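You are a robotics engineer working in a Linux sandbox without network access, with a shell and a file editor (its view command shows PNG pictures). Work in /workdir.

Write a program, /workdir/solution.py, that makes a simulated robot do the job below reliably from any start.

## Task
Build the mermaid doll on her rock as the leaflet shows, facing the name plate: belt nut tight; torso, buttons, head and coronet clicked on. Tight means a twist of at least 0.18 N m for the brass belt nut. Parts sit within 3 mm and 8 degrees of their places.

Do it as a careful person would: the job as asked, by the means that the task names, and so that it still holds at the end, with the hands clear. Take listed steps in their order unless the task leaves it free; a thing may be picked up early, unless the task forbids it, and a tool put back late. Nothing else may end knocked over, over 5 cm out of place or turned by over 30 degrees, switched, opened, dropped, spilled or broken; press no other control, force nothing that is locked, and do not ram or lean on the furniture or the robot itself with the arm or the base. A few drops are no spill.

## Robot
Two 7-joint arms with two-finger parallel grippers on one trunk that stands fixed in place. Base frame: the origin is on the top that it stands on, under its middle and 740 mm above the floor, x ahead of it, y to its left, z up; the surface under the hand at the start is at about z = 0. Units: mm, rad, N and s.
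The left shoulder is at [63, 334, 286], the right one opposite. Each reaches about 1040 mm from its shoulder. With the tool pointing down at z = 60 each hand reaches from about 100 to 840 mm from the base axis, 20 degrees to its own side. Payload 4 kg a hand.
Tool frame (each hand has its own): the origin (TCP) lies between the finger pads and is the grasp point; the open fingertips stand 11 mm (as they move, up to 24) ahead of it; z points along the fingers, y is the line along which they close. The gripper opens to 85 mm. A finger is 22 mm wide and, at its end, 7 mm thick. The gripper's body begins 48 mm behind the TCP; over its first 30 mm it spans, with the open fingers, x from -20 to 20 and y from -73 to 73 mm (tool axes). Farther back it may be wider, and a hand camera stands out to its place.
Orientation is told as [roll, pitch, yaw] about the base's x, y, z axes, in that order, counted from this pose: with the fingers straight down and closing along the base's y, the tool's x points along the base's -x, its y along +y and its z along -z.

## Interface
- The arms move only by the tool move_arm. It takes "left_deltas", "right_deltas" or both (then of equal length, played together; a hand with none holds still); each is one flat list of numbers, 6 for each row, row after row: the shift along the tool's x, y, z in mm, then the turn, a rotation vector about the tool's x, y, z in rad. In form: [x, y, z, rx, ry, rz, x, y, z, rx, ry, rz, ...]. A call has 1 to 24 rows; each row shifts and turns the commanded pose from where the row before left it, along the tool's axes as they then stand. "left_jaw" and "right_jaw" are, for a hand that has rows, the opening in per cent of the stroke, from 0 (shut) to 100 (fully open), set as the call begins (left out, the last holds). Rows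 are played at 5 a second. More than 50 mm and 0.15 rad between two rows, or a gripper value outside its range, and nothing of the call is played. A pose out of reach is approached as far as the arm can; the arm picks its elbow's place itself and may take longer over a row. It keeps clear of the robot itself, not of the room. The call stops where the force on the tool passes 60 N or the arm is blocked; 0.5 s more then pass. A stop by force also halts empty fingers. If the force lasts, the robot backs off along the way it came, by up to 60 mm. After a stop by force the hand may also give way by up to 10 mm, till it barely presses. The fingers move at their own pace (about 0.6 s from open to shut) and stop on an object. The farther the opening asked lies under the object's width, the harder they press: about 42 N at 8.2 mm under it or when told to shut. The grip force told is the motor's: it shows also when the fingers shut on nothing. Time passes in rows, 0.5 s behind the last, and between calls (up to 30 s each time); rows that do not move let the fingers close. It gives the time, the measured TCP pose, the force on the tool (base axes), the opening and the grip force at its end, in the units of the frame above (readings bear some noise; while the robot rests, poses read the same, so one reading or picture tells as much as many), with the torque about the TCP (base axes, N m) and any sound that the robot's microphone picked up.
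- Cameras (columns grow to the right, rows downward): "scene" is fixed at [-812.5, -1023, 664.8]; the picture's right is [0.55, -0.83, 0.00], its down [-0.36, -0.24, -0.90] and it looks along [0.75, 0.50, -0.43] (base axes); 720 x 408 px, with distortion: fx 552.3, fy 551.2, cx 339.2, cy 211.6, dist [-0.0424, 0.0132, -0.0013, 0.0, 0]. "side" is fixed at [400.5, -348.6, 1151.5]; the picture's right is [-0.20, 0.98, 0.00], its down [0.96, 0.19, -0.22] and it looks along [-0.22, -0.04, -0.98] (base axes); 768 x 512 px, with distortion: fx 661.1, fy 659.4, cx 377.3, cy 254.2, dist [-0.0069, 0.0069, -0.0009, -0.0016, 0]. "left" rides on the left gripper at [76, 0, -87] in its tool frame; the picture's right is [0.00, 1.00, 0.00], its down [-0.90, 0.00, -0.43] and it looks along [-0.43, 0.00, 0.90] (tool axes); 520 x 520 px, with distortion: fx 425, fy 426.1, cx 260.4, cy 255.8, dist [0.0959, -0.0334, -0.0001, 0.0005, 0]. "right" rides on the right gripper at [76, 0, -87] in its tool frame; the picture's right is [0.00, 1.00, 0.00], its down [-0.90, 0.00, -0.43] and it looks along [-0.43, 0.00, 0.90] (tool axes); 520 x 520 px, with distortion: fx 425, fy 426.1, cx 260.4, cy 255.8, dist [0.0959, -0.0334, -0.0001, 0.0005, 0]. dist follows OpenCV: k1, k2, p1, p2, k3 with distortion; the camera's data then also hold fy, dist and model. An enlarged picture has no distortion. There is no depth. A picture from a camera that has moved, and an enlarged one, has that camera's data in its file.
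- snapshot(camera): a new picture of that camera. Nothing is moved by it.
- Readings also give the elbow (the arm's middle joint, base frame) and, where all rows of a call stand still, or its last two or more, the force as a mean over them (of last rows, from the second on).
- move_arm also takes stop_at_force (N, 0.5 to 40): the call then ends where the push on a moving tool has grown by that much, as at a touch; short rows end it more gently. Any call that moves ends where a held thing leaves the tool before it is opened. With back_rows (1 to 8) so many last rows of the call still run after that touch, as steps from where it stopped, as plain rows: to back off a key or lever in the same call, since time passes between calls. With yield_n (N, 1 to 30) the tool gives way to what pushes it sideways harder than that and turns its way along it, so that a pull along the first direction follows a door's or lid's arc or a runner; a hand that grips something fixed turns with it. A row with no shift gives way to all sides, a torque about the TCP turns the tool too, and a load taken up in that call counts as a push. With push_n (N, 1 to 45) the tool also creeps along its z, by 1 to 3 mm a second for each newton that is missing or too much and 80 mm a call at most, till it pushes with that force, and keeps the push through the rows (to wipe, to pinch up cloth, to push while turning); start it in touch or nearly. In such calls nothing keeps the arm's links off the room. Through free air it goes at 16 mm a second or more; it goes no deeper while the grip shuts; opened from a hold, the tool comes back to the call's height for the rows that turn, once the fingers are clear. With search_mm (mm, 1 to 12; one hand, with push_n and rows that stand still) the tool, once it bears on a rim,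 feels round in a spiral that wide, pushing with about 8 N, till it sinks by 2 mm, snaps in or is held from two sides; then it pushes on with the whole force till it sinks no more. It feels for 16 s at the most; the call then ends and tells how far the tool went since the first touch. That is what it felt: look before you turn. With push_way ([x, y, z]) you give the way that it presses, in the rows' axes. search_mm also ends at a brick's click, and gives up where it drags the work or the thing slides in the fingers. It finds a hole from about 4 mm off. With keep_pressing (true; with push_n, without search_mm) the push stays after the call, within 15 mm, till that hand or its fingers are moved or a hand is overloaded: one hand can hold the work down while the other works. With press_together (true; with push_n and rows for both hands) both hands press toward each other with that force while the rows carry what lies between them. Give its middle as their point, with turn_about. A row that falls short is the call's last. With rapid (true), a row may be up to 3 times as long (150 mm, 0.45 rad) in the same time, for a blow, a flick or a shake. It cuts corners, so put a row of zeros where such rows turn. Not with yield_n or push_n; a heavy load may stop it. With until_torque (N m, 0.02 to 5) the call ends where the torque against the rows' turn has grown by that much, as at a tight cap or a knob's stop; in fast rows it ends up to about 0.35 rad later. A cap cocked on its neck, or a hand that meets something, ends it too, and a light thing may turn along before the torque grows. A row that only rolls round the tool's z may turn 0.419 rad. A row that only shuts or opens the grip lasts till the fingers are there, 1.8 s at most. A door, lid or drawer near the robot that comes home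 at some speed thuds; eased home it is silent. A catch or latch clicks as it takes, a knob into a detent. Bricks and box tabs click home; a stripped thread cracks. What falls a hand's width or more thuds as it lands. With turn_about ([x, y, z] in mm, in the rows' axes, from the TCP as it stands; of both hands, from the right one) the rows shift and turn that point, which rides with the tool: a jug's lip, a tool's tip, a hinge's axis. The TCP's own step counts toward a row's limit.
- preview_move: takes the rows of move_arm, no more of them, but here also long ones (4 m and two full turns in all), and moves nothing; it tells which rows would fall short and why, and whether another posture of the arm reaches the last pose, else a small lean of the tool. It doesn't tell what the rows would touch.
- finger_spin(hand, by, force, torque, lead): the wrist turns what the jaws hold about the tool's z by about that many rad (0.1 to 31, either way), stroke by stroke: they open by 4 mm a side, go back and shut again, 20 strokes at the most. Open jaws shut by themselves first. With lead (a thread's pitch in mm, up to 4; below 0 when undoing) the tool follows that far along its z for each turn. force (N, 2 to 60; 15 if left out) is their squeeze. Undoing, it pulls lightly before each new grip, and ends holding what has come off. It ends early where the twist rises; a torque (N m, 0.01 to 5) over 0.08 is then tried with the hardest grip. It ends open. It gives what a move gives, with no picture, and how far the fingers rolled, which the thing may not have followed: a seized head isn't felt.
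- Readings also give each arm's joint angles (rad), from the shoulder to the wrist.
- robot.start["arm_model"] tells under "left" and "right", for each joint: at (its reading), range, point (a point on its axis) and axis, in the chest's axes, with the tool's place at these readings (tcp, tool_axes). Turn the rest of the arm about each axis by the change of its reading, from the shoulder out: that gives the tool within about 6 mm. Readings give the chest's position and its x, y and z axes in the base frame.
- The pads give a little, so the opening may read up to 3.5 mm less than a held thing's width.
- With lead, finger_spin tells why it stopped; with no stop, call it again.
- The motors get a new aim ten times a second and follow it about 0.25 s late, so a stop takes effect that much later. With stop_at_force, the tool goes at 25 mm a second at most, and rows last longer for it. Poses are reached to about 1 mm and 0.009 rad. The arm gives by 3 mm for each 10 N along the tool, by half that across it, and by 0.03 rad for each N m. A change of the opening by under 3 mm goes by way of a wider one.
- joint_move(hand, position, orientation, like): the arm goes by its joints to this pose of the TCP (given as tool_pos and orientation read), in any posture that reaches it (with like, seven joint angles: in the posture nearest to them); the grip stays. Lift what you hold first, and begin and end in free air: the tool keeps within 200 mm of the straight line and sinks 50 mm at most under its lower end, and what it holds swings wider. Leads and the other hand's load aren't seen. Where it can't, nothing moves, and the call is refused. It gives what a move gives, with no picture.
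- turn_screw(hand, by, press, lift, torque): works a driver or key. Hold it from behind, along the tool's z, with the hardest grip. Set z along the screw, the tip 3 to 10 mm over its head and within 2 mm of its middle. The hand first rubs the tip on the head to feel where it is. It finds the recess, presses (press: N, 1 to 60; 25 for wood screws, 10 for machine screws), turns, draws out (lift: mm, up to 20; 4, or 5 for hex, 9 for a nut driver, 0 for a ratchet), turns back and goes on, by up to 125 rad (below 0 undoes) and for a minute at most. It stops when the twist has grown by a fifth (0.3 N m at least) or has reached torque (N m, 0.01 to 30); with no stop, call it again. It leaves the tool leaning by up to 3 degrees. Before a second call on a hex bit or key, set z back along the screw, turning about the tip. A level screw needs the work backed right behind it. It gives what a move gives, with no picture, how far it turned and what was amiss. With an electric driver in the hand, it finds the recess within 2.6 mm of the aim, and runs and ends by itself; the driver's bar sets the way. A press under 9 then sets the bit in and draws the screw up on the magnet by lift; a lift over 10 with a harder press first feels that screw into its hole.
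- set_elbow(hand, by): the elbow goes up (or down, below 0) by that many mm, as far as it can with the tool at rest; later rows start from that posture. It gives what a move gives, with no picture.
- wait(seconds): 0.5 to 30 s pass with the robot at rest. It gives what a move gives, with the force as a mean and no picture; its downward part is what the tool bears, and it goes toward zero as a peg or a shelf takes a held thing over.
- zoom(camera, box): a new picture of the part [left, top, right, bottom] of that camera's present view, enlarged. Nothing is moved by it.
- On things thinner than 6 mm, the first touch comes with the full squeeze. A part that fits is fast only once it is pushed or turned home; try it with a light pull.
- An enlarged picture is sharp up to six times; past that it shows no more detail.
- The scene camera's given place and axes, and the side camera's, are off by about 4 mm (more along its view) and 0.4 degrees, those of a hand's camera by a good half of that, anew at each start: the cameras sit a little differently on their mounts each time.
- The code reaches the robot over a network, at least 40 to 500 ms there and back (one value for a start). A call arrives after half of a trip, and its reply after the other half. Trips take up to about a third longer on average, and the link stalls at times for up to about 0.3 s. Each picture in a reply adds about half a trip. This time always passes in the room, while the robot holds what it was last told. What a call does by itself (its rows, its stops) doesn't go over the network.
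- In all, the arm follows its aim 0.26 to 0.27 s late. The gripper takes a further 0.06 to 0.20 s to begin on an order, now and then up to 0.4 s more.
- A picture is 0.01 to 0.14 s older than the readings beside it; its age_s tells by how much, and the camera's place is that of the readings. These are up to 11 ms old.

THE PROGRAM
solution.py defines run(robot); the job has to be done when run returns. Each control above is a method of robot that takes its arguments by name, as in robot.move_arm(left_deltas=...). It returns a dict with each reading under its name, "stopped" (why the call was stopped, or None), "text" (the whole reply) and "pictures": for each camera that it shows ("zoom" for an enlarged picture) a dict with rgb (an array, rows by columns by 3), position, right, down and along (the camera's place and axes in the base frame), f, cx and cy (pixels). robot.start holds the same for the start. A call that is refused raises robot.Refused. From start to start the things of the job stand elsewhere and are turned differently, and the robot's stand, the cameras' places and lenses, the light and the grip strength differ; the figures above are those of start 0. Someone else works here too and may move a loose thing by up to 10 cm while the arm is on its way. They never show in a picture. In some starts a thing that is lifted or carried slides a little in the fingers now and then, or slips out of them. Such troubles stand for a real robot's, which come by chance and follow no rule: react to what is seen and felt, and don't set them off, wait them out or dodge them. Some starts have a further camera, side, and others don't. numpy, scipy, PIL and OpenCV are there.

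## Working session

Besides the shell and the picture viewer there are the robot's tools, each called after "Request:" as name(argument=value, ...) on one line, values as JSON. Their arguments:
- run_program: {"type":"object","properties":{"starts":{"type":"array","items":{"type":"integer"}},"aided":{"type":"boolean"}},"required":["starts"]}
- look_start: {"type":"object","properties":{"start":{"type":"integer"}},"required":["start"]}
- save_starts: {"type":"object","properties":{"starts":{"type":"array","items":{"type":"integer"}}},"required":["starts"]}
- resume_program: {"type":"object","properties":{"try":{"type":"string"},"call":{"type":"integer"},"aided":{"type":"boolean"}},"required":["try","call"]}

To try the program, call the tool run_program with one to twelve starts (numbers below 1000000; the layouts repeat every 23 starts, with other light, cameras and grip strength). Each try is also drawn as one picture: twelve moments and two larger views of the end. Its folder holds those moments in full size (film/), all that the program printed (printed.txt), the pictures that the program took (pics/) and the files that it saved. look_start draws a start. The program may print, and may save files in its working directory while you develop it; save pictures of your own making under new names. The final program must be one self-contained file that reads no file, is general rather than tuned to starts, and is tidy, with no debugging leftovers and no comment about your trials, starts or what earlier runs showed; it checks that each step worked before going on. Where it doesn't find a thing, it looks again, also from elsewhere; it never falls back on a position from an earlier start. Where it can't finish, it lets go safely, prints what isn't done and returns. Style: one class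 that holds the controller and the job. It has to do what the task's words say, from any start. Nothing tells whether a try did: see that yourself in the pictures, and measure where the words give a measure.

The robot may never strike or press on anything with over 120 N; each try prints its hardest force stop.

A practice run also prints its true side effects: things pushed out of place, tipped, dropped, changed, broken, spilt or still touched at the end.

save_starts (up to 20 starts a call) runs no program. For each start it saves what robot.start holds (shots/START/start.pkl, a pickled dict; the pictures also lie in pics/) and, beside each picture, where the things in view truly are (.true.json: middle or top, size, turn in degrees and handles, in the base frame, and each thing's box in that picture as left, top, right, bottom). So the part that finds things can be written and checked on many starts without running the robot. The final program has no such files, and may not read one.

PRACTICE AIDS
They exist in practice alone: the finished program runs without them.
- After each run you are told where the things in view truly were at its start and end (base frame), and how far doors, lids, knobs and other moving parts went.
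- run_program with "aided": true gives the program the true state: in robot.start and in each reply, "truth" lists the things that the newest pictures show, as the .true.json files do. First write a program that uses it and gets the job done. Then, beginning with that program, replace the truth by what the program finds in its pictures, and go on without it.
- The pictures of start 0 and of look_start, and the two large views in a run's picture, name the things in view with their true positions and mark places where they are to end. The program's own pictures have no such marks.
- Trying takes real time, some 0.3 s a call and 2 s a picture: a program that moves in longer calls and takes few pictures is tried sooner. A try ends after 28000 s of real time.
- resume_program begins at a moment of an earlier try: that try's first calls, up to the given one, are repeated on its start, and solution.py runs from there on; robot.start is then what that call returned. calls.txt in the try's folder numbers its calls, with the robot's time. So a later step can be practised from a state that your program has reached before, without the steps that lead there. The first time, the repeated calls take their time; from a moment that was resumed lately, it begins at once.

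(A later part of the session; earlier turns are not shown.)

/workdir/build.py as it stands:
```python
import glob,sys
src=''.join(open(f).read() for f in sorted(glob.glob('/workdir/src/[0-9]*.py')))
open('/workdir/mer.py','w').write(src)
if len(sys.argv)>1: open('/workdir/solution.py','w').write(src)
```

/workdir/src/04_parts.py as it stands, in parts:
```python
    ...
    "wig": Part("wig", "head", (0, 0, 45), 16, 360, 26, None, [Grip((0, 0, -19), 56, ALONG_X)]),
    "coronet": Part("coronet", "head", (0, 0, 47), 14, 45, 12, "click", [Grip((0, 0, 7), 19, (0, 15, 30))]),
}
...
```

```bash
cd /workdir && cat src/25_look.py src/60_find.py; cat tools/devrun.py; cat solution.py; cat lg
```

```text
    # ------------------------------------------------------------------ pictures

    def table_colour(self, rgb):
        """The commonest colour of a picture that shows mostly table."""
        pixels = cv2.resize(rgb, None, fx=0.25, fy=0.25, interpolation=cv2.INTER_AREA).reshape(-1, 3).astype(float)
        pixels = pixels[pixels.sum(1) > 0.6 * np.percentile(pixels.sum(1), 70)]
        chroma = self.chroma(pixels)
        middle = np.median(chroma, axis=0)
        for radius in (0.04, 0.025, 0.015, 0.015):
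            distance = np.linalg.norm(chroma - middle, axis=1)
            near = distance <= max(radius, np.percentile(distance, 10))
            middle = chroma[near].mean(0)
        return np.median(pixels[near], axis=0)

    def make_view(self, hand, picture):
        """A hand's picture without distortion and with the table's colour as grey, its camera and the fingers in it."""
        rgb, centre = picture["rgb"], np.array([picture["cx"], picture["cy"]])
        if "dist" in picture:
            given = np.array([[picture["f"], 0, centre[0]], [0, picture["fy"], centre[1]], [0, 0, 1]])
            plain = np.array([[picture["f"], 0, centre[0]], [0, picture["f"], centre[1]], [0, 0, 1]])
            grid = cv2.initUndistortRectifyMap(given, np.array(picture["dist"], float), None, plain,
                                               rgb.shape[1::-1], cv2.CV_32FC1)
            rgb = cv2.remap(rgb, *grid, cv2.INTER_CUBIC, borderMode=cv2.BORDER_REPLICATE)
        if hand not in self.white:
            self.white[hand] = self.table_colour(rgb)
        axes = Rotation.from_matrix(np.c_[picture["right"], picture["down"], picture["along"]])
        pose = self.twist(np.r_[picture["position"], axes.as_rotvec()])
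        tool = pose @ np.linalg.inv(CAMERA)
        fingers = self.shape([("hand", "box", *box * [1, 1, side, side, 1, 1])
                              for box in self.hand_boxes(self.opening(hand))[:4] for side in (1, -1)])
        pose = pose @ self.mount[hand]
        return dict(rgb=(rgb / self.white[hand]).astype(np.float32), f=picture["f"], centre=centre, pose=pose,
                    inverse=np.linalg.inv(pose), tool=tool, side=hand, hand=[(fingers, tool)], blurred={})

    def snapshot(self, hand):
        return self.make_view(hand, self.call("snapshot", camera=hand)["pictures"][hand])

    def close_up(self, hand, points, margin):
        """An enlarged picture of these points with a margin (mm) round them."""
        lens = self.robot.start["pictures"][hand]
        seen = self.carry(np.linalg.inv(self.tool(hand) @ CAMERA @ self.mount[hand]), points)
        depth = np.maximum(seen[:, 2:], 60)
        flat = seen[:, :2] / depth
        flat *= 1 + lens["dist"][0] * np.minimum((flat ** 2).sum(1, keepdims=True), 0.5)
        pixels, rim = flat * lens["f"] + [lens["cx"], lens["cy"]], margin * lens["f"] / depth
        low, high = np.clip([(pixels - rim).min(0), (pixels + rim).max(0)], 0, PICTURE)
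        half = np.clip((high - low).max() / 2, PICTURE / 12, PICTURE / 2 - 1)
        middle = np.clip((low + high) / 2, half + 0.5, PICTURE - half - 0.5)
        box = np.r_[middle - half, middle + half].tolist()
        return self.make_view(hand, self.call("zoom", camera=hand, box=box)["pictures"]["zoom"])

    def viewpoints(self, hand, point, distance, tilts):
        """Free poses of a hand that show a point from this distance: what each costs, its tilt and the pose."""
        points, found = self.obstacles(), []
        for tilt, heading in itertools.product(tilts, range(0, 360, 20)):
            pose = self.frame(yaw=heading, pitch=-tilt) @ POINTING_DOWN
            pose = self.shifted(pose, point - self.carry(pose @ CAMERA, [0, -0.08 * distance, distance]))
            if self.gap(hand, pose, STROKE, points, 1) > 20 and not self.is_barred(hand, pose):
                found.append((self.strain(hand, pose), tilt, pose))
        return found

    def go_and_see(self, hand, point, distance, tilts=(0, -25, 15)):
        """Bring a hand to the handiest pose that shows a point."""
        now = self.aim[hand]
        found = [(cost + 0.2 * abs(tilt - tilts[0]) + 3 * np.linalg.norm(self.untwist(np.linalg.inv(now) @ pose)[3:]),
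                  k, pose) for k, (cost, tilt, pose) in enumerate(self.viewpoints(hand, point, distance, tilts))]
        if not found:
            raise Setback("the %s hand has no view of that place" % hand)
        self.use(hand)
        self.travel(hand, min(found)[2], None if self.load[hand] else STROKE)

    def company(self, view, *without):
        """The shapes and poses of the known things in a view."""
        poses, load, found = dict(self.poses), self.load[view["side"]], []
        if load:
            poses[load.name] = view["tool"] @ load.pose
        for name, pose in poses.items():
            pixels = self.project(view, self.carry(pose, self.clouds[name]))
            if name not in without and (pixels.max(0) > -20).all() and (pixels.min(0) < PICTURE + 20).all():
                found.append((self.shapes[name], pose))
        return found

    def middle(self, name, pose):
        return self.carry(pose, (self.clouds[name].min(0) + self.clouds[name].max(0)) / 2)

    def turned(self, pose, turn):
        """A pose turned about the vertical through its origin."""
        return self.shifted(self.frame(yaw=turn) @ self.shifted(pose, -pose[:3, 3]), pose[:3, 3])

    def upright(self, pose):
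        return self.frame(*pose[:3, 3], self.yaw_of(pose))

    @staticmethod
    def best(matches):
        return max(matches, key=lambda match: match.score)

    # ------------------------------------------------------------------ finding things

    def turns(self, name, step):
        period = PARTS[name].period if name in PARTS else 180 if name == "boulder" else 360
        return range(0, period or 1, step)

    def spot(self, view, name, level=0.0):
        """Guesses, the best first, of where a thing stands in a picture from above."""
        under = self.on_level(view, view["centre"] - [0, 30], level)
        guesses = [self.frame(*under, turn) for turn in self.turns(name, 12)]
        others, found = self.obstacles(), []
        for match in self.matches(view, self.shapes[name], guesses, np.inf, 5):
            place = match.pose[:3, 3]
            pixels = self.project(view, self.carry(match.pose, self.clouds[name][::7]))
            shown = ((pixels > 0) & (pixels < PICTURE)).all(1) & (self.first_hits(view, pixels, view["hand"])[1] < 0)
            taken = (np.linalg.norm(others[:, :2] - place[:2], axis=1) < 6).any()
            far = self.room is not None and np.linalg.norm(place - self.room[:3, 3]) > 560
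            if match.score > 0.15 and shown.mean() > 0.8 and self.room_gap(place[None]) > 0 and not (taken or far):
                found.append(match.pose)
        return found[:3]

    def examine(self, hand, name, guess, doubt, turns):
        """Measure a standing thing that is within doubt (mm) of a guess, turned by about one of the turns."""
        view = self.close_up(hand, self.carry(guess, self.clouds[name]), doubt + 5)
        shape, others = self.shapes[name], self.company(view, name)
        starts = [match.pose for match in self.matches(view, shape, [self.turned(guess, turn) for turn in turns],
                                                       doubt, 3, others)] if doubt > 4 else []
        lean = 3 if guess[2, 3] > 50 else 0
        spread = (3, 3, 0.2 * lean, lean, lean, 6 if len(self.turns(name, 1)) > 1 else 0)
        reach = max(3, np.ptp(self.clouds[name], axis=0).max() / 20)
        return self.best(self.fit([view], shape, start, spread, reach, others, self.frame(*start[:3, 3]))
                         for start in [guess] + starts), view

    def recognise_rock(self, hand, view):
        """Find the rock by its outline, and tell its front from its back by the pins and what stands on it."""
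        before = self.missing.get("rock", np.eye(4))
        doll = {name: self.missing[name] for name in self.mounted}
        shape = self.merged(before, dict(doll, rock=before))
        for guess in self.spot(view, "boulder"):
            rough, close = self.examine(hand, "boulder", guess, 20, (-8, -4, 0, 4, 8))
            match = self.best(self.fit([close], shape, self.turned(rough.pose, back + turn), (3, 3, 0, 0, 0, 3), 5,
                                       self.company(close)) for back in (0, 180) for turn in (-5, 0, 5))
            if match.score > SEEN:
                self.poses["rock"] = match.pose
                self.poses.update({name: match.pose @ np.linalg.inv(before) @ pose for name, pose in doll.items()})
                return

    def recognise_tray(self, hand, view):
        """Find the tray by its outline and what is still on it, and with it those parts."""
        names = [name for name in ON_TRAY if name not in self.taken]
        layout = {name: self.frame(*ON_TRAY[name]) for name in names}
        shape = self.merged(np.eye(4), dict(layout, tray=np.eye(4)))
        middle = self.frame(*self.middle("tray", np.eye(4))[:2])
        for guess in self.spot(view, "tray"):
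            rough, close = self.examine(hand, "tray", guess, 20, (-8, -4, 0, 4, 8))
            match = self.best(self.fit([close], shape, rough.pose @ middle @ self.frame(yaw=turn) @ np.linalg.inv(middle),
                                       (3, 3, 0, 0, 0, 2), 6) for turn in (0, 90, 180, 270))
            if match.score > 0.6 * SEEN:
                self.poses["tray"] = match.pose
                self.poses.update({name: match.pose @ pose for name, pose in layout.items()})
                return

    def recognise(self, hand, view, name):
        if name == "rock":
            return self.recognise_rock(hand, view)
        if name == "tray":
            return self.recognise_tray(hand, view)
        for guess in self.spot(view, name):
            match, _ = self.examine(hand, name, guess, 16, self.turns(name, 12))
            if match.score > SEEN:
                self.poses[name] = match.pose
                return

    def stations(self, names):
        """Places to look down on: where these things were last seen, round the rock, and along the table."""
        for name in names:
            if name in self.missing and name not in self.poses:
                yield self.missing[name][:2, 3], 420
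        if self.room is not None:
            for across, back in ((-260, 0), (210, 0), (-280, 140), (-280, -130), (-120, -160), (120, -160), (280, 80)):
                yield self.carry(self.room, [across, back, 0])[:2], 520
        for x, y in itertools.product((280, 400, 160), (20, -350, 350, -700, 700)):
            yield (x, y), 520

    def search(self, *names):
        """Look down from one place after another until all these things are found."""
        for place, distance in self.stations(names):
            point = np.r_[place, 0]
            near = sorted(HANDS, key=lambda hand: np.linalg.norm(point - SHOULDER[hand]) + 200 * (hand != self.hand))
            hand = next((hand for hand in near if self.viewpoints(hand, point, distance, (-25, -10))), None)
            if hand is None:
                continue
            try:
                self.go_and_see(hand, point, distance, (-25, -10))
            except Setback:
                continue
            view = self.snapshot(hand)
            for name in names:
                if name not in self.poses:
                    self.recognise(hand, view, name)
            if all(name in self.poses for name in names):
                return
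        raise Setback("not found: %s" % ", ".join(name for name in names if name not in self.poses))

    def lose(self, *names):
        self.missing.update({name: self.poses.pop(name) for name in names if name in self.poses})

    def calibrate(self, hand):
        """Find how a camera sits on its mount from four views of the rock, or of parts within the hand's reach."""
        for name in [name for name in ("rock", *PARTS) if name in self.poses]:
            stands = [pose for cost, _, pose in self.viewpoints(hand, self.middle(name, self.poses[name]), 320, (0, -25))
                      if cost < 3]
            rolls = np.array([self.posture(hand, pose)[6] for pose in stands])
            if len(stands) > 12 and np.ptp(rolls) > 3.5:
                break
        else:
            return
        pose, views = self.poses[name], []
        group = {name: pose} if name == "rock" else {
            other: at for other, at in self.poses.items() if other in PARTS and np.linalg.norm(at - pose) < 150}
        shape = self.merged(pose, group)
        self.use(hand)
        for roll in np.linspace(rolls.min(), rolls.max(), 4):
            self.travel(hand, stands[np.abs(rolls - roll).argmin()], STROKE)
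            views.append(self.close_up(hand, self.carry(pose, np.vstack([piece["points"] for piece in shape])), 12))
        mount = self.mount[hand]
        for reach, turns in ((14, (0,)), (5, (-5, 0, 5, 175, 180, 185) if name == "rock" else (0,)), (2, (0,))):
            match = self.best(self.fit(views, shape, self.turned(pose, turn), (4, 4, 0, 0, 0, 3), reach,
                                       camera=(3, 3, 3, 0.2, 0.2, 0.2)) for turn in turns)
            pose, mount = match.pose, mount @ match.mount
            views = [dict(view, pose=view["pose"] @ match.mount) for view in views]
        if match.score < SEEN:
            self.lose(*group)
            raise Setback("the %s camera could not be calibrated" % hand)
        self.mount[hand] = mount
        if name == "rock":
            self.poses[name] = pose

    def survey(self):
        """Find the rock, the tray and the loose parts, and calibrate both cameras."""
        if "rock" not in self.poses:
            self.search("rock")
        first = self.hand
        self.calibrate(first)
        self.room = self.poses["rock"]
        self.search("tray", *(name for name in PARTS if name not in ON_TRAY))
        self.calibrate("right" if first == "left" else "left")
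"""Development wrapper: logs to log.txt, keeps pictures and states."""
import os; os.environ['OMP_NUM_THREADS']=os.environ['OPENBLAS_NUM_THREADS']='1'
import sys; sys.path.insert(0,'/workdir'); sys.path.insert(0,'/workdir/tools')
import shutil,time,pickle,traceback,re,inspect
shutil.copy('/workdir/mer.py','mer_used.py'); sys.path.insert(0,os.getcwd())
from mer_used import *
import mer_used
cv2.setNumThreads(1)
np.set_printoptions(precision=1,suppress=True,linewidth=200)
STATE=('poses','load','missing','taken','fitted','mounted','fast','room','aim','hand','mount','white','barred')
class Dev(MermaidBuilder):
    def __init__(s,robot):
        if 'left_tool_pos' not in robot.start: robot.start.update(robot.wait(seconds=0.5))
        if not all(h in robot.start.get('pictures',{}) for h in HANDS): robot.start['pictures']={h:robot.snapshot(camera=h)['pictures'][h] for h in HANDS}
        super().__init__(robot); s.n=0; s.k=0; s.t0=time.time(); s.f=open('log.txt','w'); os.makedirs('v',exist_ok=True); s.tag='survey'; s.truth={}
        mer_used.print=lambda *a:(s.log(*a),print(*a) if not str(a[0]).startswith('Setback') else None)
    def log(s,*a): print('[%d %.0fs]'%(s.n,s.readings.get('time',0)),*a,file=s.f,flush=True)
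    def call(s,control,**a):
        r=super().call(control,**a); s.n+=1; who=[f.function for f in inspect.stack(0)[1:5] if f.function not in('move','rise','call','check','jaws')][:1]
        for t in r.get('truth') or []: s.truth[t['name']]=t
        if control not in('zoom','snapshot'):
            ex={k:v for k,v in r.items() if v is not None and not k.startswith(('left_','right_','chest','stopped','left joints','right joints')) and k not in('text','time','pictures','truth')}
            st=(r.get('stopped') or '').replace('the force on the tool changed by as much as was asked','FORCE').split('; the commanded')[0]
            if st or ex or control=='finger_spin': s.log('  ',who,control,st[:160],ex or '','F',s.force(s.hand),'w %.1f z %.1f'%(s.opening(s.hand),s.tool(s.hand)[2,3]))
        return r
    def make_view(s,hand,picture):
        v=super().make_view(hand,picture); s.k+=1; v['k']=s.k
        d=dict(picture); d['rgb']=cv2.imencode('.jpg',picture['rgb'],[1,95])[1]
        pickle.dump(dict(hand=hand,picture=d,opening=s.opening(hand),tag=s.tag,state={k:getattr(s,k) for k in STATE}|{'load':{h:l and tuple(l) for h,l in s.load.items()}},truth=s.readings.get('truth')),open('v/%03d.pkl'%s.k,'wb'))
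        return v
    def fit(s,*a,**k):
        m=super().fit(*a,**k); s.last=m; s.scores=getattr(s,'scores',[])[-5:]+[m.score]; return m
    def d(s,a,b): 
        t=s.untwist(np.linalg.inv(s.upright(a))@b)-s.untwist(np.linalg.inv(s.upright(a))@a); return str(t*[1,1,1,57.3,57.3,57.3])
    def examine(s,hand,name,guess,doubt,turns):
        m,v=super().examine(hand,name,guess,doubt,turns); s.log(' examine #%d'%s.k,hand[0],name,'%.2f'%m.score,m.pose[:3,3],'%.0f'%s.yaw_of(m.pose),'d',s.d(guess,m.pose)); return m,v
    def recognise(s,hand,view,name):
        super().recognise(hand,view,name)
        if name in('rock','tray'): s.log(' recognise',name,name in s.poses,np.array(getattr(s,'scores',[]))*100)
    def calibrate(s,hand):
        super().calibrate(hand); s.log(' calibrate',hand,'%.2f'%s.last.score,s.untwist(s.mount[hand])*[1,1,1,1e3,1e3,1e3],s.poses['rock'][:2,3],'%.1f'%s.yaw_of(s.poses['rock']))
    def grasp(s,name,c):
        s.log(' grasp',name,c.hand,'cost %.0f tilt %.0f w %d'%(c.cost,np.degrees(np.arcsin(-(c.grip[2,0]))),c.width)); super().grasp(name,c)
    def jaws(s,hand,o):
        z=s.aim[hand][2,3]; super().jaws(hand,o); s.log(' jaws %.0f: w %.1f grip %.0f dz %.1f'%(o,s.opening(hand),s.readings[hand+'_grasp_force'],s.tool(hand)[2,3]-z),s.force(hand))
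    def travel(s,hand,goal,opening=None):
        super().travel(hand,goal,opening)
        if not s.is_upright(hand): s.log(' NOT UPRIGHT',hand,np.array(s.readings[hand+'_joint angles']),s.posture(hand,s.tool(hand)))
    def arrive(s,hand,goal,reply):
        try: super().arrive(hand,goal,reply)
        except Setback: s.log(' short',goal[:3,3],s.tool(hand)[:3,3],np.array(s.readings[hand+'_joint angles']),s.posture(hand,goal),reply['text'][:300]); raise
    def see_load(s,hand,free=False):
        a=s.load[hand].pose; v=super().see_load(hand,free); b=s.load[hand].pose; T=v['tool']@b; n=s.load[hand].name
        e=np.r_[(b-a)[:3,3],np.degrees(s.untwist(b@np.linalg.inv(a))[3:])]
        rel=(T[:3,3]-s.seat(n)[:3,3]) if PARTS[n].host in s.poses and not free else ''
        s.log(' load #%d'%s.k,'%.2f/%.2f'%tuple(s.scores[-2:]),e,'w %.1f'%s.opening(hand),'to seat',rel); return v
    def see_doll(s,hand,*w):
        a=s.poses['rock']
        try: super().see_doll(hand,*w)
        finally: s.log(' doll #%d %.2f'%(s.k,s.last.score),s.d(a,s.last.pose))
    def see_peg(s,hand,name):
        h=PARTS[name].host; a=s.poses[h]; super().see_peg(hand,name); s.log(' peg #%d'%s.k,np.array(s.scores[-2:])*100,s.d(a,s.poses[h]))
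    def lower(s,hand,goal,peg):
        r=super().lower(hand,goal,peg); s.log(' lower left %.1f of %d'%(r,peg),'F',s.force(hand)); return r
    def press(s,hand,name):
        z=s.tool(hand)[2,3]; super().press(hand,name); s.log(' press',name in s.fast,'dz %.1f'%(s.tool(hand)[2,3]-z))
    def push_down(s,name): s.log(' PUSH_DOWN',name); super().push_down(name)
    def turn_fin(s,t): s.log(' TURN_FIN %.1f'%t); super().turn_fin(t)
    def choose_poke(s,*a,**k):
        h,t=super().choose_poke(*a,**k); s.log(' poke',h,'tilt %.0f'%np.degrees(np.arcsin(-t[2,0]))); return h,t
    def inspect(s,name):
        try: r=super().inspect(name)
        except Setback: s.log(' inspect #%d'%s.k,np.array(s.scores)*100); raise
        s.log(' INSPECT #%d'%s.k,name,'%.2f'%max(s.scores[-1:]),'height %.1f lean %.1f turn %.1f'%(r[0],s.lean_of(s.poses[name]),r[1]),'xy',(s.poses[name]-s.seat(name))[:2,3]); return r
    def add(s,name):
        s.tag=name; s.save(name); s.log('==',name,'real %.0f cpu %.0f'%(time.time()-s.t0,time.process_time())); super().add(name)
    def save(s,tag):
        pickle.dump(({k:getattr(s,k) for k in STATE}|{'load':{h:l and tuple(l) for h,l in s.load.items()}},s.n),open('state_%s_%d.pkl'%(tag.replace(' ','_'),s.n),'wb'))
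    def restore(s,path):
        st,s.n=pickle.load(open(path,'rb')); s.__dict__.update(st); s.load={h:l and Load(*l) for h,l in s.load.items()}
        if 'mounted' not in st:
            s.mounted=list(s.fitted)
            for n in s.fitted[4:]: s.poses[n]=s.seat(n)
    cap=3; tmax=1e9
    def recover(s,*a):
        super().recover(*a); s.cap-=1
        if s.cap<0: raise Quit()
    def search(s,*names):
        s.log(' search',names); t=s.tmax; s.tmax=min(t,s.readings['time']+200)
        try: super().search(*names)
        finally: s.tmax=t
    def snapshot(s,hand):
        if s.readings['time']>s.tmax: raise Quit()
        return super().snapshot(hand)
class Quit(Exception): pass
def go(robot,cls=Dev,cap=3,state=None):
    s=cls(robot); s.cap=cap
    try:
        if state: s.restore(state)
        s.build()
    except Quit: s.log('QUIT'); print('quit at',s.tag)
    except Exception: s.log(traceback.format_exc()); print(traceback.format_exc()[-400:])
    s.log('END real %.0f cpu %.0f'%(time.time()-s.t0,time.process_time()))

class Lenient(Dev):
    """Goes on after failures and takes side pictures of the upper parts."""
    def build(s):
        if not s.fitted: s.attempt(s.survey)
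        for name in PARTS:
            if name in s.fitted: continue
            s.inspections=0
            for k in range(3):
                try: s.add(name); break
                except Setback as e:
                    s.log('Setback:',e); MermaidBuilder.recover(s)
                    if 'ENOUGH' in str(e): break
            if s.load[s.hand]:
                s.log('GIVE UP holding',name)
                try: s.park(s.hand)
                except Setback: pass
                s.jaws(s.hand,85); s.load[s.hand]=None
            if name not in s.fitted:
                print('FAILED',name); s.fitted.append(name)
                if name in ('torso','head','nut') and name not in s.mounted:
                    s.poses[name]=s.seat(name); s.mounted.append(name)
            if name in ('left button','head','coronet') and s.extra: s.pictures()
        for h in HANDS: s.attempt(s.park,h)
    extra=True
    def pictures(s):
        top=s.carry(s.poses['rock'],[0,0,225]); V=[p for c,t,p in s.viewpoints(s.hand,top,230,(15,30)) if c<6]
        if not V: return
        ang=np.array([s.posture(s.hand,p)[6] for p in V])
        for a in np.linspace(ang.min(),ang.max(),3):
            try: s.travel(s.hand,V[np.abs(ang-a).argmin()],85); s.close_up(s.hand,top[None],70); s.log(' side #%d'%s.k)
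            except Setback as e: s.log('side',e)
    def inspect(s,name):
        s.inspections+=1
        if s.inspections>3: raise Setback('ENOUGH')
        return super().inspect(name)
    def search(s,*names):
        s.log(' search',names); s.until=s.readings['time']+(200 if s.tag=='survey' else 45); MermaidBuilder.search(s,*names)
    def snapshot(s,hand):
        if s.readings['time']>s.until: raise Setback('search time')
        return MermaidBuilder.snapshot(s,hand)
import sys; sys.path.insert(0,'/workdir/tools')
from devrun import *
def run(robot): go(robot,Lenient,cap=50)
#!/bin/bash
# lg RUN [from-pattern] [n]
f=runs/$1/log.txt
awk -v p="${2:-== urchin}" '$0~p{s=1} s' $f | cut -c1-${W:-170} | sed 's/move_arm stopped in row/row/; s/ (left hand)//; s/ (right hand)//; s/  */ /g; s/-0\. /0 /g; s/0\. /0 /g; s/-0\.\]/0]/; s/0\.\]/0]/' | head -${3:-1000}
```

```bash
cd /workdir && cat src/20_fit.py; cat tools/layouts.py
```

```text
    # ------------------------------------------------------------------ fitting shapes to pictures

    def project(self, view, points):
        seen = self.carry(view["inverse"], points)
        return seen[..., :2] / np.maximum(seen[..., 2:], 1.0) * view["f"] + view["centre"]

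    @staticmethod
    def rays(view, pixels):
        """Directions in the base frame, scaled so that their factor is the depth."""
        flat = (np.asarray(pixels, float) - view["centre"]) / view["f"]
        return np.concatenate([flat, np.ones_like(flat[..., :1])], -1) @ view["pose"][:3, :3].T

    def on_level(self, view, pixels, height):
        rays, eye = self.rays(view, pixels), view["pose"][:3, 3]
        return eye + rays * (height - eye[2]) / np.minimum(rays[..., 2:], -1e-3)

    def first_hits(self, view, pixels, things):
        """For each pixel the depth, the thing's number and the colour of what it shows."""
        rays = self.rays(view, pixels)
        depth = np.full(len(rays), np.inf)
        number = np.full(len(rays), -1)
        colour = np.full(len(rays), "", dtype="U12")
        square = (rays ** 2).sum(1)
        for k, (pieces, pose) in enumerate(things):
            eye = (view["pose"][:3, 3] - pose[:3, 3]) @ pose[:3, :3]
            ways = rays @ pose[:3, :3]
            for piece in pieces:
                to = piece["middle"] - eye
                near = np.flatnonzero(to @ to - (ways @ to) ** 2 / square < piece["radius"] ** 2)
                if not len(near):
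                    continue
                planes = piece["planes"]
                slope = ways[near] @ planes[:, :3].T
                cut = -(planes[:, :3] @ eye + planes[:, 3]) / np.where(np.abs(slope) < 1e-9, 1e-9, slope)
                enter = np.where(slope < 0, cut, 0).max(1)
                hit = (enter < np.where(slope < 0, np.inf, cut).min(1)) & (enter < depth[near])
                depth[near[hit]], number[near[hit]], colour[near[hit]] = enter[hit], k, piece["colour"]
        return depth, number, colour

    def outline(self, view, pieces, pose, others=()):
        """Visible outline points of a shape: places on it, pixels, outward normals and colours."""
        scale = view["f"] / max(self.carry(view["inverse"] @ pose, pieces[0]["middle"])[2], 30)
        step = max(2.0, 0.7 * scale)
        found = []
        for k, piece in enumerate(pieces):
            if piece["colour"] not in COLOURS:
                continue
            pixels = self.project(view, self.carry(pose, piece["points"]))
            first = cv2.convexHull(pixels.astype(np.float32), returnPoints=False).ravel()
            second = np.roll(first, -1)
            edge = pixels[second] - pixels[first]
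            length = np.linalg.norm(edge, axis=1) + 1e-9
            ends = np.cumsum(length)
            along = np.arange(step / 2, min(ends[-1], 4000), step)
            i = np.searchsorted(ends, along)
            share = (1 - (ends[i] - along) / length[i])[:, None]
            found.append((piece["points"][first[i]] * (1 - share) + piece["points"][second[i]] * share,
                          edge[i, ::-1] * [1, -1] / length[i, None], np.full(len(i), piece["colour"], dtype="U12"),
                          np.c_[np.full(len(i), k), first[i], second[i], share]))
        points, normals, colours, source = (np.concatenate(column) for column in zip(*found))
        placed = self.carry(pose, points)
        pixels, depth = self.project(view, placed), self.carry(view["inverse"], placed)[:, 2]
        keep = ((pixels > 4) & (pixels < np.array(view["rgb"].shape[1::-1]) - 5)).all(1) & (depth > 20)
        things = [(pieces, pose), *others, *view["hand"]]
        for offset in (0.3, 0.9, -0.3):
            i = np.flatnonzero(keep)
            hit, number, colour = self.first_hits(view, pixels[i] + normals[i] * offset * max(scale, 2.5), things)
            if offset > 0:
                keep[i] = (number < 0) | ((colour != colours[i]) & (hit > depth[i] - 0.5))
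            else:
                keep[i] = (number < 0) | ((number == 0) & (colour == colours[i]))
        return dict(points=points[keep], pixels=pixels[keep], normals=normals[keep], colours=colours[keep],
                    source=source[keep], scale=scale)

    @staticmethod
    def chroma(rgb):
        """Two shade-free colour coordinates; the table is at their origin."""
        red, green, blue = np.moveaxis(rgb, -1, 0)
        return np.stack([red - green, (red + green - 2 * blue) / 3 ** 0.5], -1) / (rgb.sum(-1) + 0.06)[..., None]

    @staticmethod
    def mismatch(chroma, colour):
        """How far colours lie from a named one, in units of its spread."""
        hue, strength, across, along = COLOURS[colour]
        cos, sin = np.cos(np.radians(hue)), np.sin(np.radians(hue))
        return np.hypot((chroma[..., 0] * cos + chroma[..., 1] * sin - strength) / along,
                        (chroma[..., 1] * cos - chroma[..., 0] * sin) / across)

    def edges(self, view, line, reach):
        """Edges across an outline within a reach (mm): their offsets (pixels) and weights."""
        reach = max(reach, *(2.5 * ROUGHNESS.get(colour, 0) for colour in set(line["colours"])))
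        pitch = max(0.5, reach * line["scale"] / 18)
        blur = round(max(0.7, min(0.6 * pitch, 3.0)) * 2) / 2
        if blur not in view["blurred"]:
            view["blurred"][blur] = cv2.GaussianBlur(view["rgb"], (0, 0), blur)
        side = int(np.ceil(max(2.5, 0.3 * line["scale"]) / pitch))
        offsets = np.arange(-18 - side, 19 + side) * pitch
        grid = (line["pixels"][:, None] + line["normals"][:, None] * offsets[:, None]).astype(np.float32)
        rgb = cv2.remap(view["blurred"][blur], grid[..., 0], grid[..., 1], cv2.INTER_LINEAR,
                        borderMode=cv2.BORDER_REPLICATE)
        slope = np.linalg.norm(np.gradient(rgb, axis=1), axis=-1)
        left, middle, right = (slope[:, side + k:side + k + 37] for k in (-1, 0, 1))
        where = offsets[side:-side] + pitch * np.clip(
            0.5 * (right - left) / np.maximum(2 * middle - left - right, 1e-9), -0.5, 0.5)
        inner, outer = rgb[:, :37], rgb[:, 2 * side:]
        contrast = np.linalg.norm(inner - outer, axis=-1) / (np.linalg.norm(inner + outer, axis=-1) / 2 + 0.15)
        weight = ((middle >= left) & (middle > right)) * contrast ** 2 / (contrast ** 2 + 0.1 ** 2)
        chroma, lighter = self.chroma(rgb), np.log((inner.sum(-1) + 0.1) / (outer.sum(-1) + 0.1))
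        for colour in set(line["colours"]):
            rows = line["colours"] == colour
            off = self.mismatch(chroma[rows], colour)
            cue = 2 * (off[:, 2 * side:] - off[:, :37])
            cue += 30 * np.maximum((colour in LIGHTER) * lighter[rows], (colour in DARKER) * -lighter[rows])
            gain = 1 / (1 + np.exp(np.clip(2.5 - cue, -20, 20)))
            weight[rows] *= (0.15 + 0.85 * gain) / (1 + (off[:, :37] / 3) ** 4)
        return where, weight

    def fit(self, views, pieces, pose, spread, reach=3.0, others=(), axes=None, camera=(0,) * 6):
        """Move a shape until its outline lies on the edges in the views.

        spread is how far (mm, degrees) it may shift and turn along the axes, which are its own unless given;
        camera is the same for the camera on its mount. The score is the share of the outline that found an edge."""
        axes = pose if axes is None else axes
        body = np.linalg.inv(axes) @ pose
        spread = np.maximum(np.r_[spread, camera] * np.tile(np.repeat([1, np.pi / 180], 3), 2), 1e-6)
        prior, state, score = np.diag(spread ** -2.0), np.zeros(12), 0.0
        for span in (reach, reach / 2, reach / 4 + 0.3, 0.8, 0.8)[0 if reach > 1.6 else 1:]:
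            here, mount = axes @ self.twist(state[:6]), self.twist(state[6:])
            rows, offsets, weights, noise = [], [], [], []
            for view in views:
                view = dict(view, pose=view["pose"] @ mount, inverse=np.linalg.inv(view["pose"] @ mount))
                line = self.outline(view, pieces, here @ body, others)
                if len(line["points"]) < 4:
                    continue
                where, weight = self.edges(view, line, span)
                local = self.carry(body, line["points"])
                seen = self.carry(view["inverse"] @ here, local)
                drift = np.c_[line["normals"], -(line["normals"] * seen[:, :2]).sum(1) / seen[:, 2]]
                drift *= view["f"] / seen[:, 2:] / line["scale"]
                pull = drift @ (view["inverse"] @ here)[:3, :3]
                rows.append(np.c_[drift @ (view["inverse"] @ axes)[:3, :3], np.cross(local, pull),
                                  -drift, np.cross(drift, seen)])
                offsets.append(where / line["scale"])
                weights.append(weight)
                noise.append(np.hypot([ROUGHNESS.get(colour, 0.2) for colour in line["colours"]], 0.5 / line["scale"]))
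            if not rows:
                return Match(pose, 0.0, np.eye(4))
            rows, offsets, weights, noise = (np.concatenate(a) for a in (rows, offsets, weights, noise))
            step = np.zeros(12)
            for width in np.array([0.6, 0.5, 0.4, 0.3, 0.25, 0.2]) * span:
                sigma = np.maximum(width, noise)
                belief = weights * np.exp(-0.5 * ((offsets - (rows @ step)[:, None]) / sigma[:, None]) ** 2)
                total = belief.sum(1)
                trust = total / (total + 0.25) / sigma ** 2 / 6
                aim = (belief * offsets).sum(1) / (total + 1e-9)
                step = np.linalg.solve((rows.T * trust) @ rows + prior, rows.T @ (trust * aim) - prior @ state)
            state += step
            miss = (offsets - (rows @ step)[:, None]) / (1.5 * noise[:, None])
            score = float((weights * np.exp(-0.5 * miss ** 2)).max(1).sum() / (len(rows) + 5))
        return Match(axes @ self.twist(state[:6]) @ body, score, self.twist(state[6:]))

    def matches(self, view, pieces, guesses, span, count=1, others=()):
        """Slide a shape's outline, drawn at each guess, up to span mm over a picture: the best poses and scores."""
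        colour = next(piece["colour"] for piece in pieces if piece["colour"] in COLOURS)
        corners = np.vstack([piece["points"] for piece in pieces])
        middle = (corners.min(0) + corners.max(0)) / 2
        scale = view["f"] / max(self.carry(view["inverse"] @ guesses[0], middle)[2], 30)
        shrink = min(1.0, 44 / (scale * np.ptp(corners, axis=0).max()))
        small = cv2.GaussianBlur(cv2.resize(view["rgb"], None, fx=shrink, fy=shrink, interpolation=cv2.INTER_AREA),
                                 (0, 0), 0.8)
        down, right = np.gradient(np.log(small + 0.12), axis=(0, 1))
        total = (right ** 2 + down ** 2).sum(-1) + 0.04 ** 2
        maps = [(right ** 2 - down ** 2).sum(-1) / total, 2 * (right * down).sum(-1) / total,
                1 / (1 + (self.mismatch(self.chroma(small), colour) / 2.5) ** 4)]
        found = []
        for guess in guesses:
            line = self.outline(view, pieces, guess, others)
            own = line["colours"] == colour
            if own.sum() < 8:
                continue
            anchor = self.carry(guess, line["points"][own].mean(0))
            centre = (self.project(view, anchor) + 0.5) * shrink - 0.5
            rim, (nx, ny) = (line["pixels"][own] + 0.5) * shrink - 0.5 - centre, line["normals"][own].T
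            half = int(np.abs(rim).max()) + 4
            sums = []
            for picture, weight, inset in zip(maps, (nx ** 2 - ny ** 2, 2 * nx * ny, 1.0), (0, 0, 1.5)):
                kernel = np.zeros((2 * half + 1, 2 * half + 1), np.float32)
                u, v = np.round(rim - inset * np.c_[nx, ny] + half).astype(int).T
                np.add.at(kernel, (v, u), weight / len(rim))
                sums.append(cv2.filter2D(picture.astype(np.float32), -1, kernel, borderType=cv2.BORDER_CONSTANT))
            score = (sums[0] + sums[1]) * sums[2]
            v, u = np.nonzero((score == cv2.dilate(score, np.ones((7, 7)))) & (score > 0.08))
            near = np.flatnonzero(np.hypot(u - centre[0], v - centre[1]) < span * scale * shrink + 1)
            for k in near[np.argsort(-score[v[near], u[near]])[:count]]:
                place = self.on_level(view, (np.array([u[k], v[k]]) + 0.5) / shrink - 0.5, anchor[2])
                found.append(Match(self.shifted(guess, place - anchor), float(score[v[k], u[k]]), None))
        best = []
        for match in sorted(found, key=lambda match: -match.score):
            moved = [np.linalg.norm(self.carry(match.pose - other.pose, corners[::7]), axis=1).mean() for other in best]
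            if len(best) < count and min(moved, default=np.inf) > 4 / (scale * shrink):
                best.append(match)
        return best
import sys; sys.path.insert(0,'/workdir')
from mer import *
import glob,json,pickle,os
NAMES={'white sea urchin':'urchin','orange starfish':'starfish','felt seaweed':'seaweed','red coral':'coral','pink tail fin':'fin','yellow hip frill':'frill','brass belt nut':'nut','display rock':'rock','red yarn wig':'wig','doll torso':'torso','pearl necklace':'necklace','right doll arm':'right arm','left doll arm':'left arm'}
class Fake:
    start={h+k:[0.,0,0] for h in HANDS for k in ('_tool_pos','_orientation')}
    class Refused(Exception): pass
def truth_of(s):
    T={}
    for f in glob.glob(f'/workdir/shots/{s%23}/**/*.true.json',recursive=True):
        d=json.load(open(f)); d=d if isinstance(d,list) else d.get('things',d)
        for t in d: T[t['name']]=t
    return list(T.values())
def poses_from(M,truth):
    P={}
    for t in truth:
        n=NAMES.get(t['name'],t['name'])
        if n not in M.clouds: continue
        pts=np.vstack([p['points'] for p in M.shapes[n]]); mid=(pts.min(0)+pts.max(0))/2
        if n=='rock': mid=np.array([0,0,88.])
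        F=M.frame(*t['centre'],t['yaw'])@M.frame(*-mid)
        if abs(F[2,3])<2: F[2,3]=0
        P[n]=F
    return P
def layout(M,s):
    P=poses_from(M,truth_of(s))
    P['tray']=P['necklace']@M.frame(*-np.array(ON_TRAY['necklace'])); P['tray'][2,3]=0
    for n,p in ON_TRAY.items(): P[n]=P['tray']@M.frame(*p)
    return P
def full_layout(M,s):
    P=layout(M,s)
    for f in glob.glob('/workdir/runs/015_start*/shots.pkl'):
        if int(f.split('start')[1].split('/')[0])%23==s%23: P.update({k:v for k,v in poses_from(M,pickle.load(open(f,'rb'))[1]).items() if k not in P})
    return P
if __name__=='__main__':
    import time
    M=MermaidBuilder(Fake)
    for s in map(int,sys.argv[1:]):
        M.poses=full_layout(M,s); M.room=M.poses['rock']; t0=time.time(); row=[]
        def txt(c): return f"{c.hand[0].upper()}{np.degrees(np.arcsin(-(c.grip[2,0]))):.0f}{'v' if c.width==67 else ''}/{c.cost:.0f}".replace('-0','').replace('L0','L').replace('R0','R')
        for n,p in list(PARTS.items())[:int(os.environ.get('N',20))]:
            if n not in M.poses: row.append(n+' ?'); M.poses[n]=M.seat(n); continue
            c=M.choose(n,M.poses[n]); pre=''
            if not c or c.cost>36:
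                c2,P=M.choose_slide(n)
                if c2: pre='SLIDE %s %.0f>'%(txt(c2),np.linalg.norm(P[:2,3]-M.poses[n][:2,3])); M.hand=c2.hand; c=M.choose(n,P)
            if c: M.hand=c.hand; row.append(f"{n.replace('right ','r').replace('left ','l')[:3]}:{pre}{txt(c)}")
            else: row.append(n.upper()+'!!')
            M.poses[n]=M.seat(n)
        print(s,' '.join(row),'%.0fs'%(time.time()-t0),flush=True)
```

```bash
cd /workdir && sed -i 's/\[Grip((0, 0, 7), 19, (0, 15, 30))\]/[Grip((0, 0, 7), 20, (0, 15, 30))]/' src/04_parts.py && python3 build.py && time python3 tools/layouts.py 1 2 7 17
```

```text
1 urc:L/5 sta:R/10 sea:L/20 cor:L12/14 fin:R-26/28 pur:R-26/15 blu:L/8 tea:L/4 gre:L/5 fri:L/5 nut:L/4 tor:L/4 rar:L/12 lar:L/12 rbu:L/10 lbu:L/10 nec:L/10 hea:L-12/13 wig:L/8 cor:L/4 14s
2 urc:R12/19 sta:L-12/19 sea:R12/29 cor:L-26/24 fin:SLIDE L-12v/18 50>R34/30 pur:R24/16 blu:R12/15 tea:R12/15 gre:R12/15 fri:R/9 nut:R/8 tor:R/6 rar:R/13 lar:R/12 rbu:R/14 lbu:R/10 nec:R/10 hea:R-12/13 wig:R/7 cor:R/4 24s
7 urc:L/9 sta:R-12/13 sea:R-26/19 cor:R24/18 fin:SLIDE R/5 50>R-26/24 pur:R-12/13 blu:L/8 tea:L/4 gre:L/5 fri:L/4 nut:L/4 tor:L/5 rar:L/12 lar:L/12 rbu:L/13 lbu:L/17 nec:L12/22 hea:L-12/13 wig:L/8 cor:L/7 17s
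17 urc:L/6 sta:R12/18 sea:R-12/18 cor:R-12/13 fin:SLIDE R/10 50>R-26/25 pur:L/13 blu:L/5 tea:L/4 gre:L/5 fri:L/4 nut:L/4 tor:L/4 rar:L/12 lar:L/12 rbu:L/16 lbu:L/12 nec:L/10 hea:L-12/13 wig:L/7 cor:L/4 15s
real	1m15.133s
user	1m14.013s
sys	0m0.248s
```

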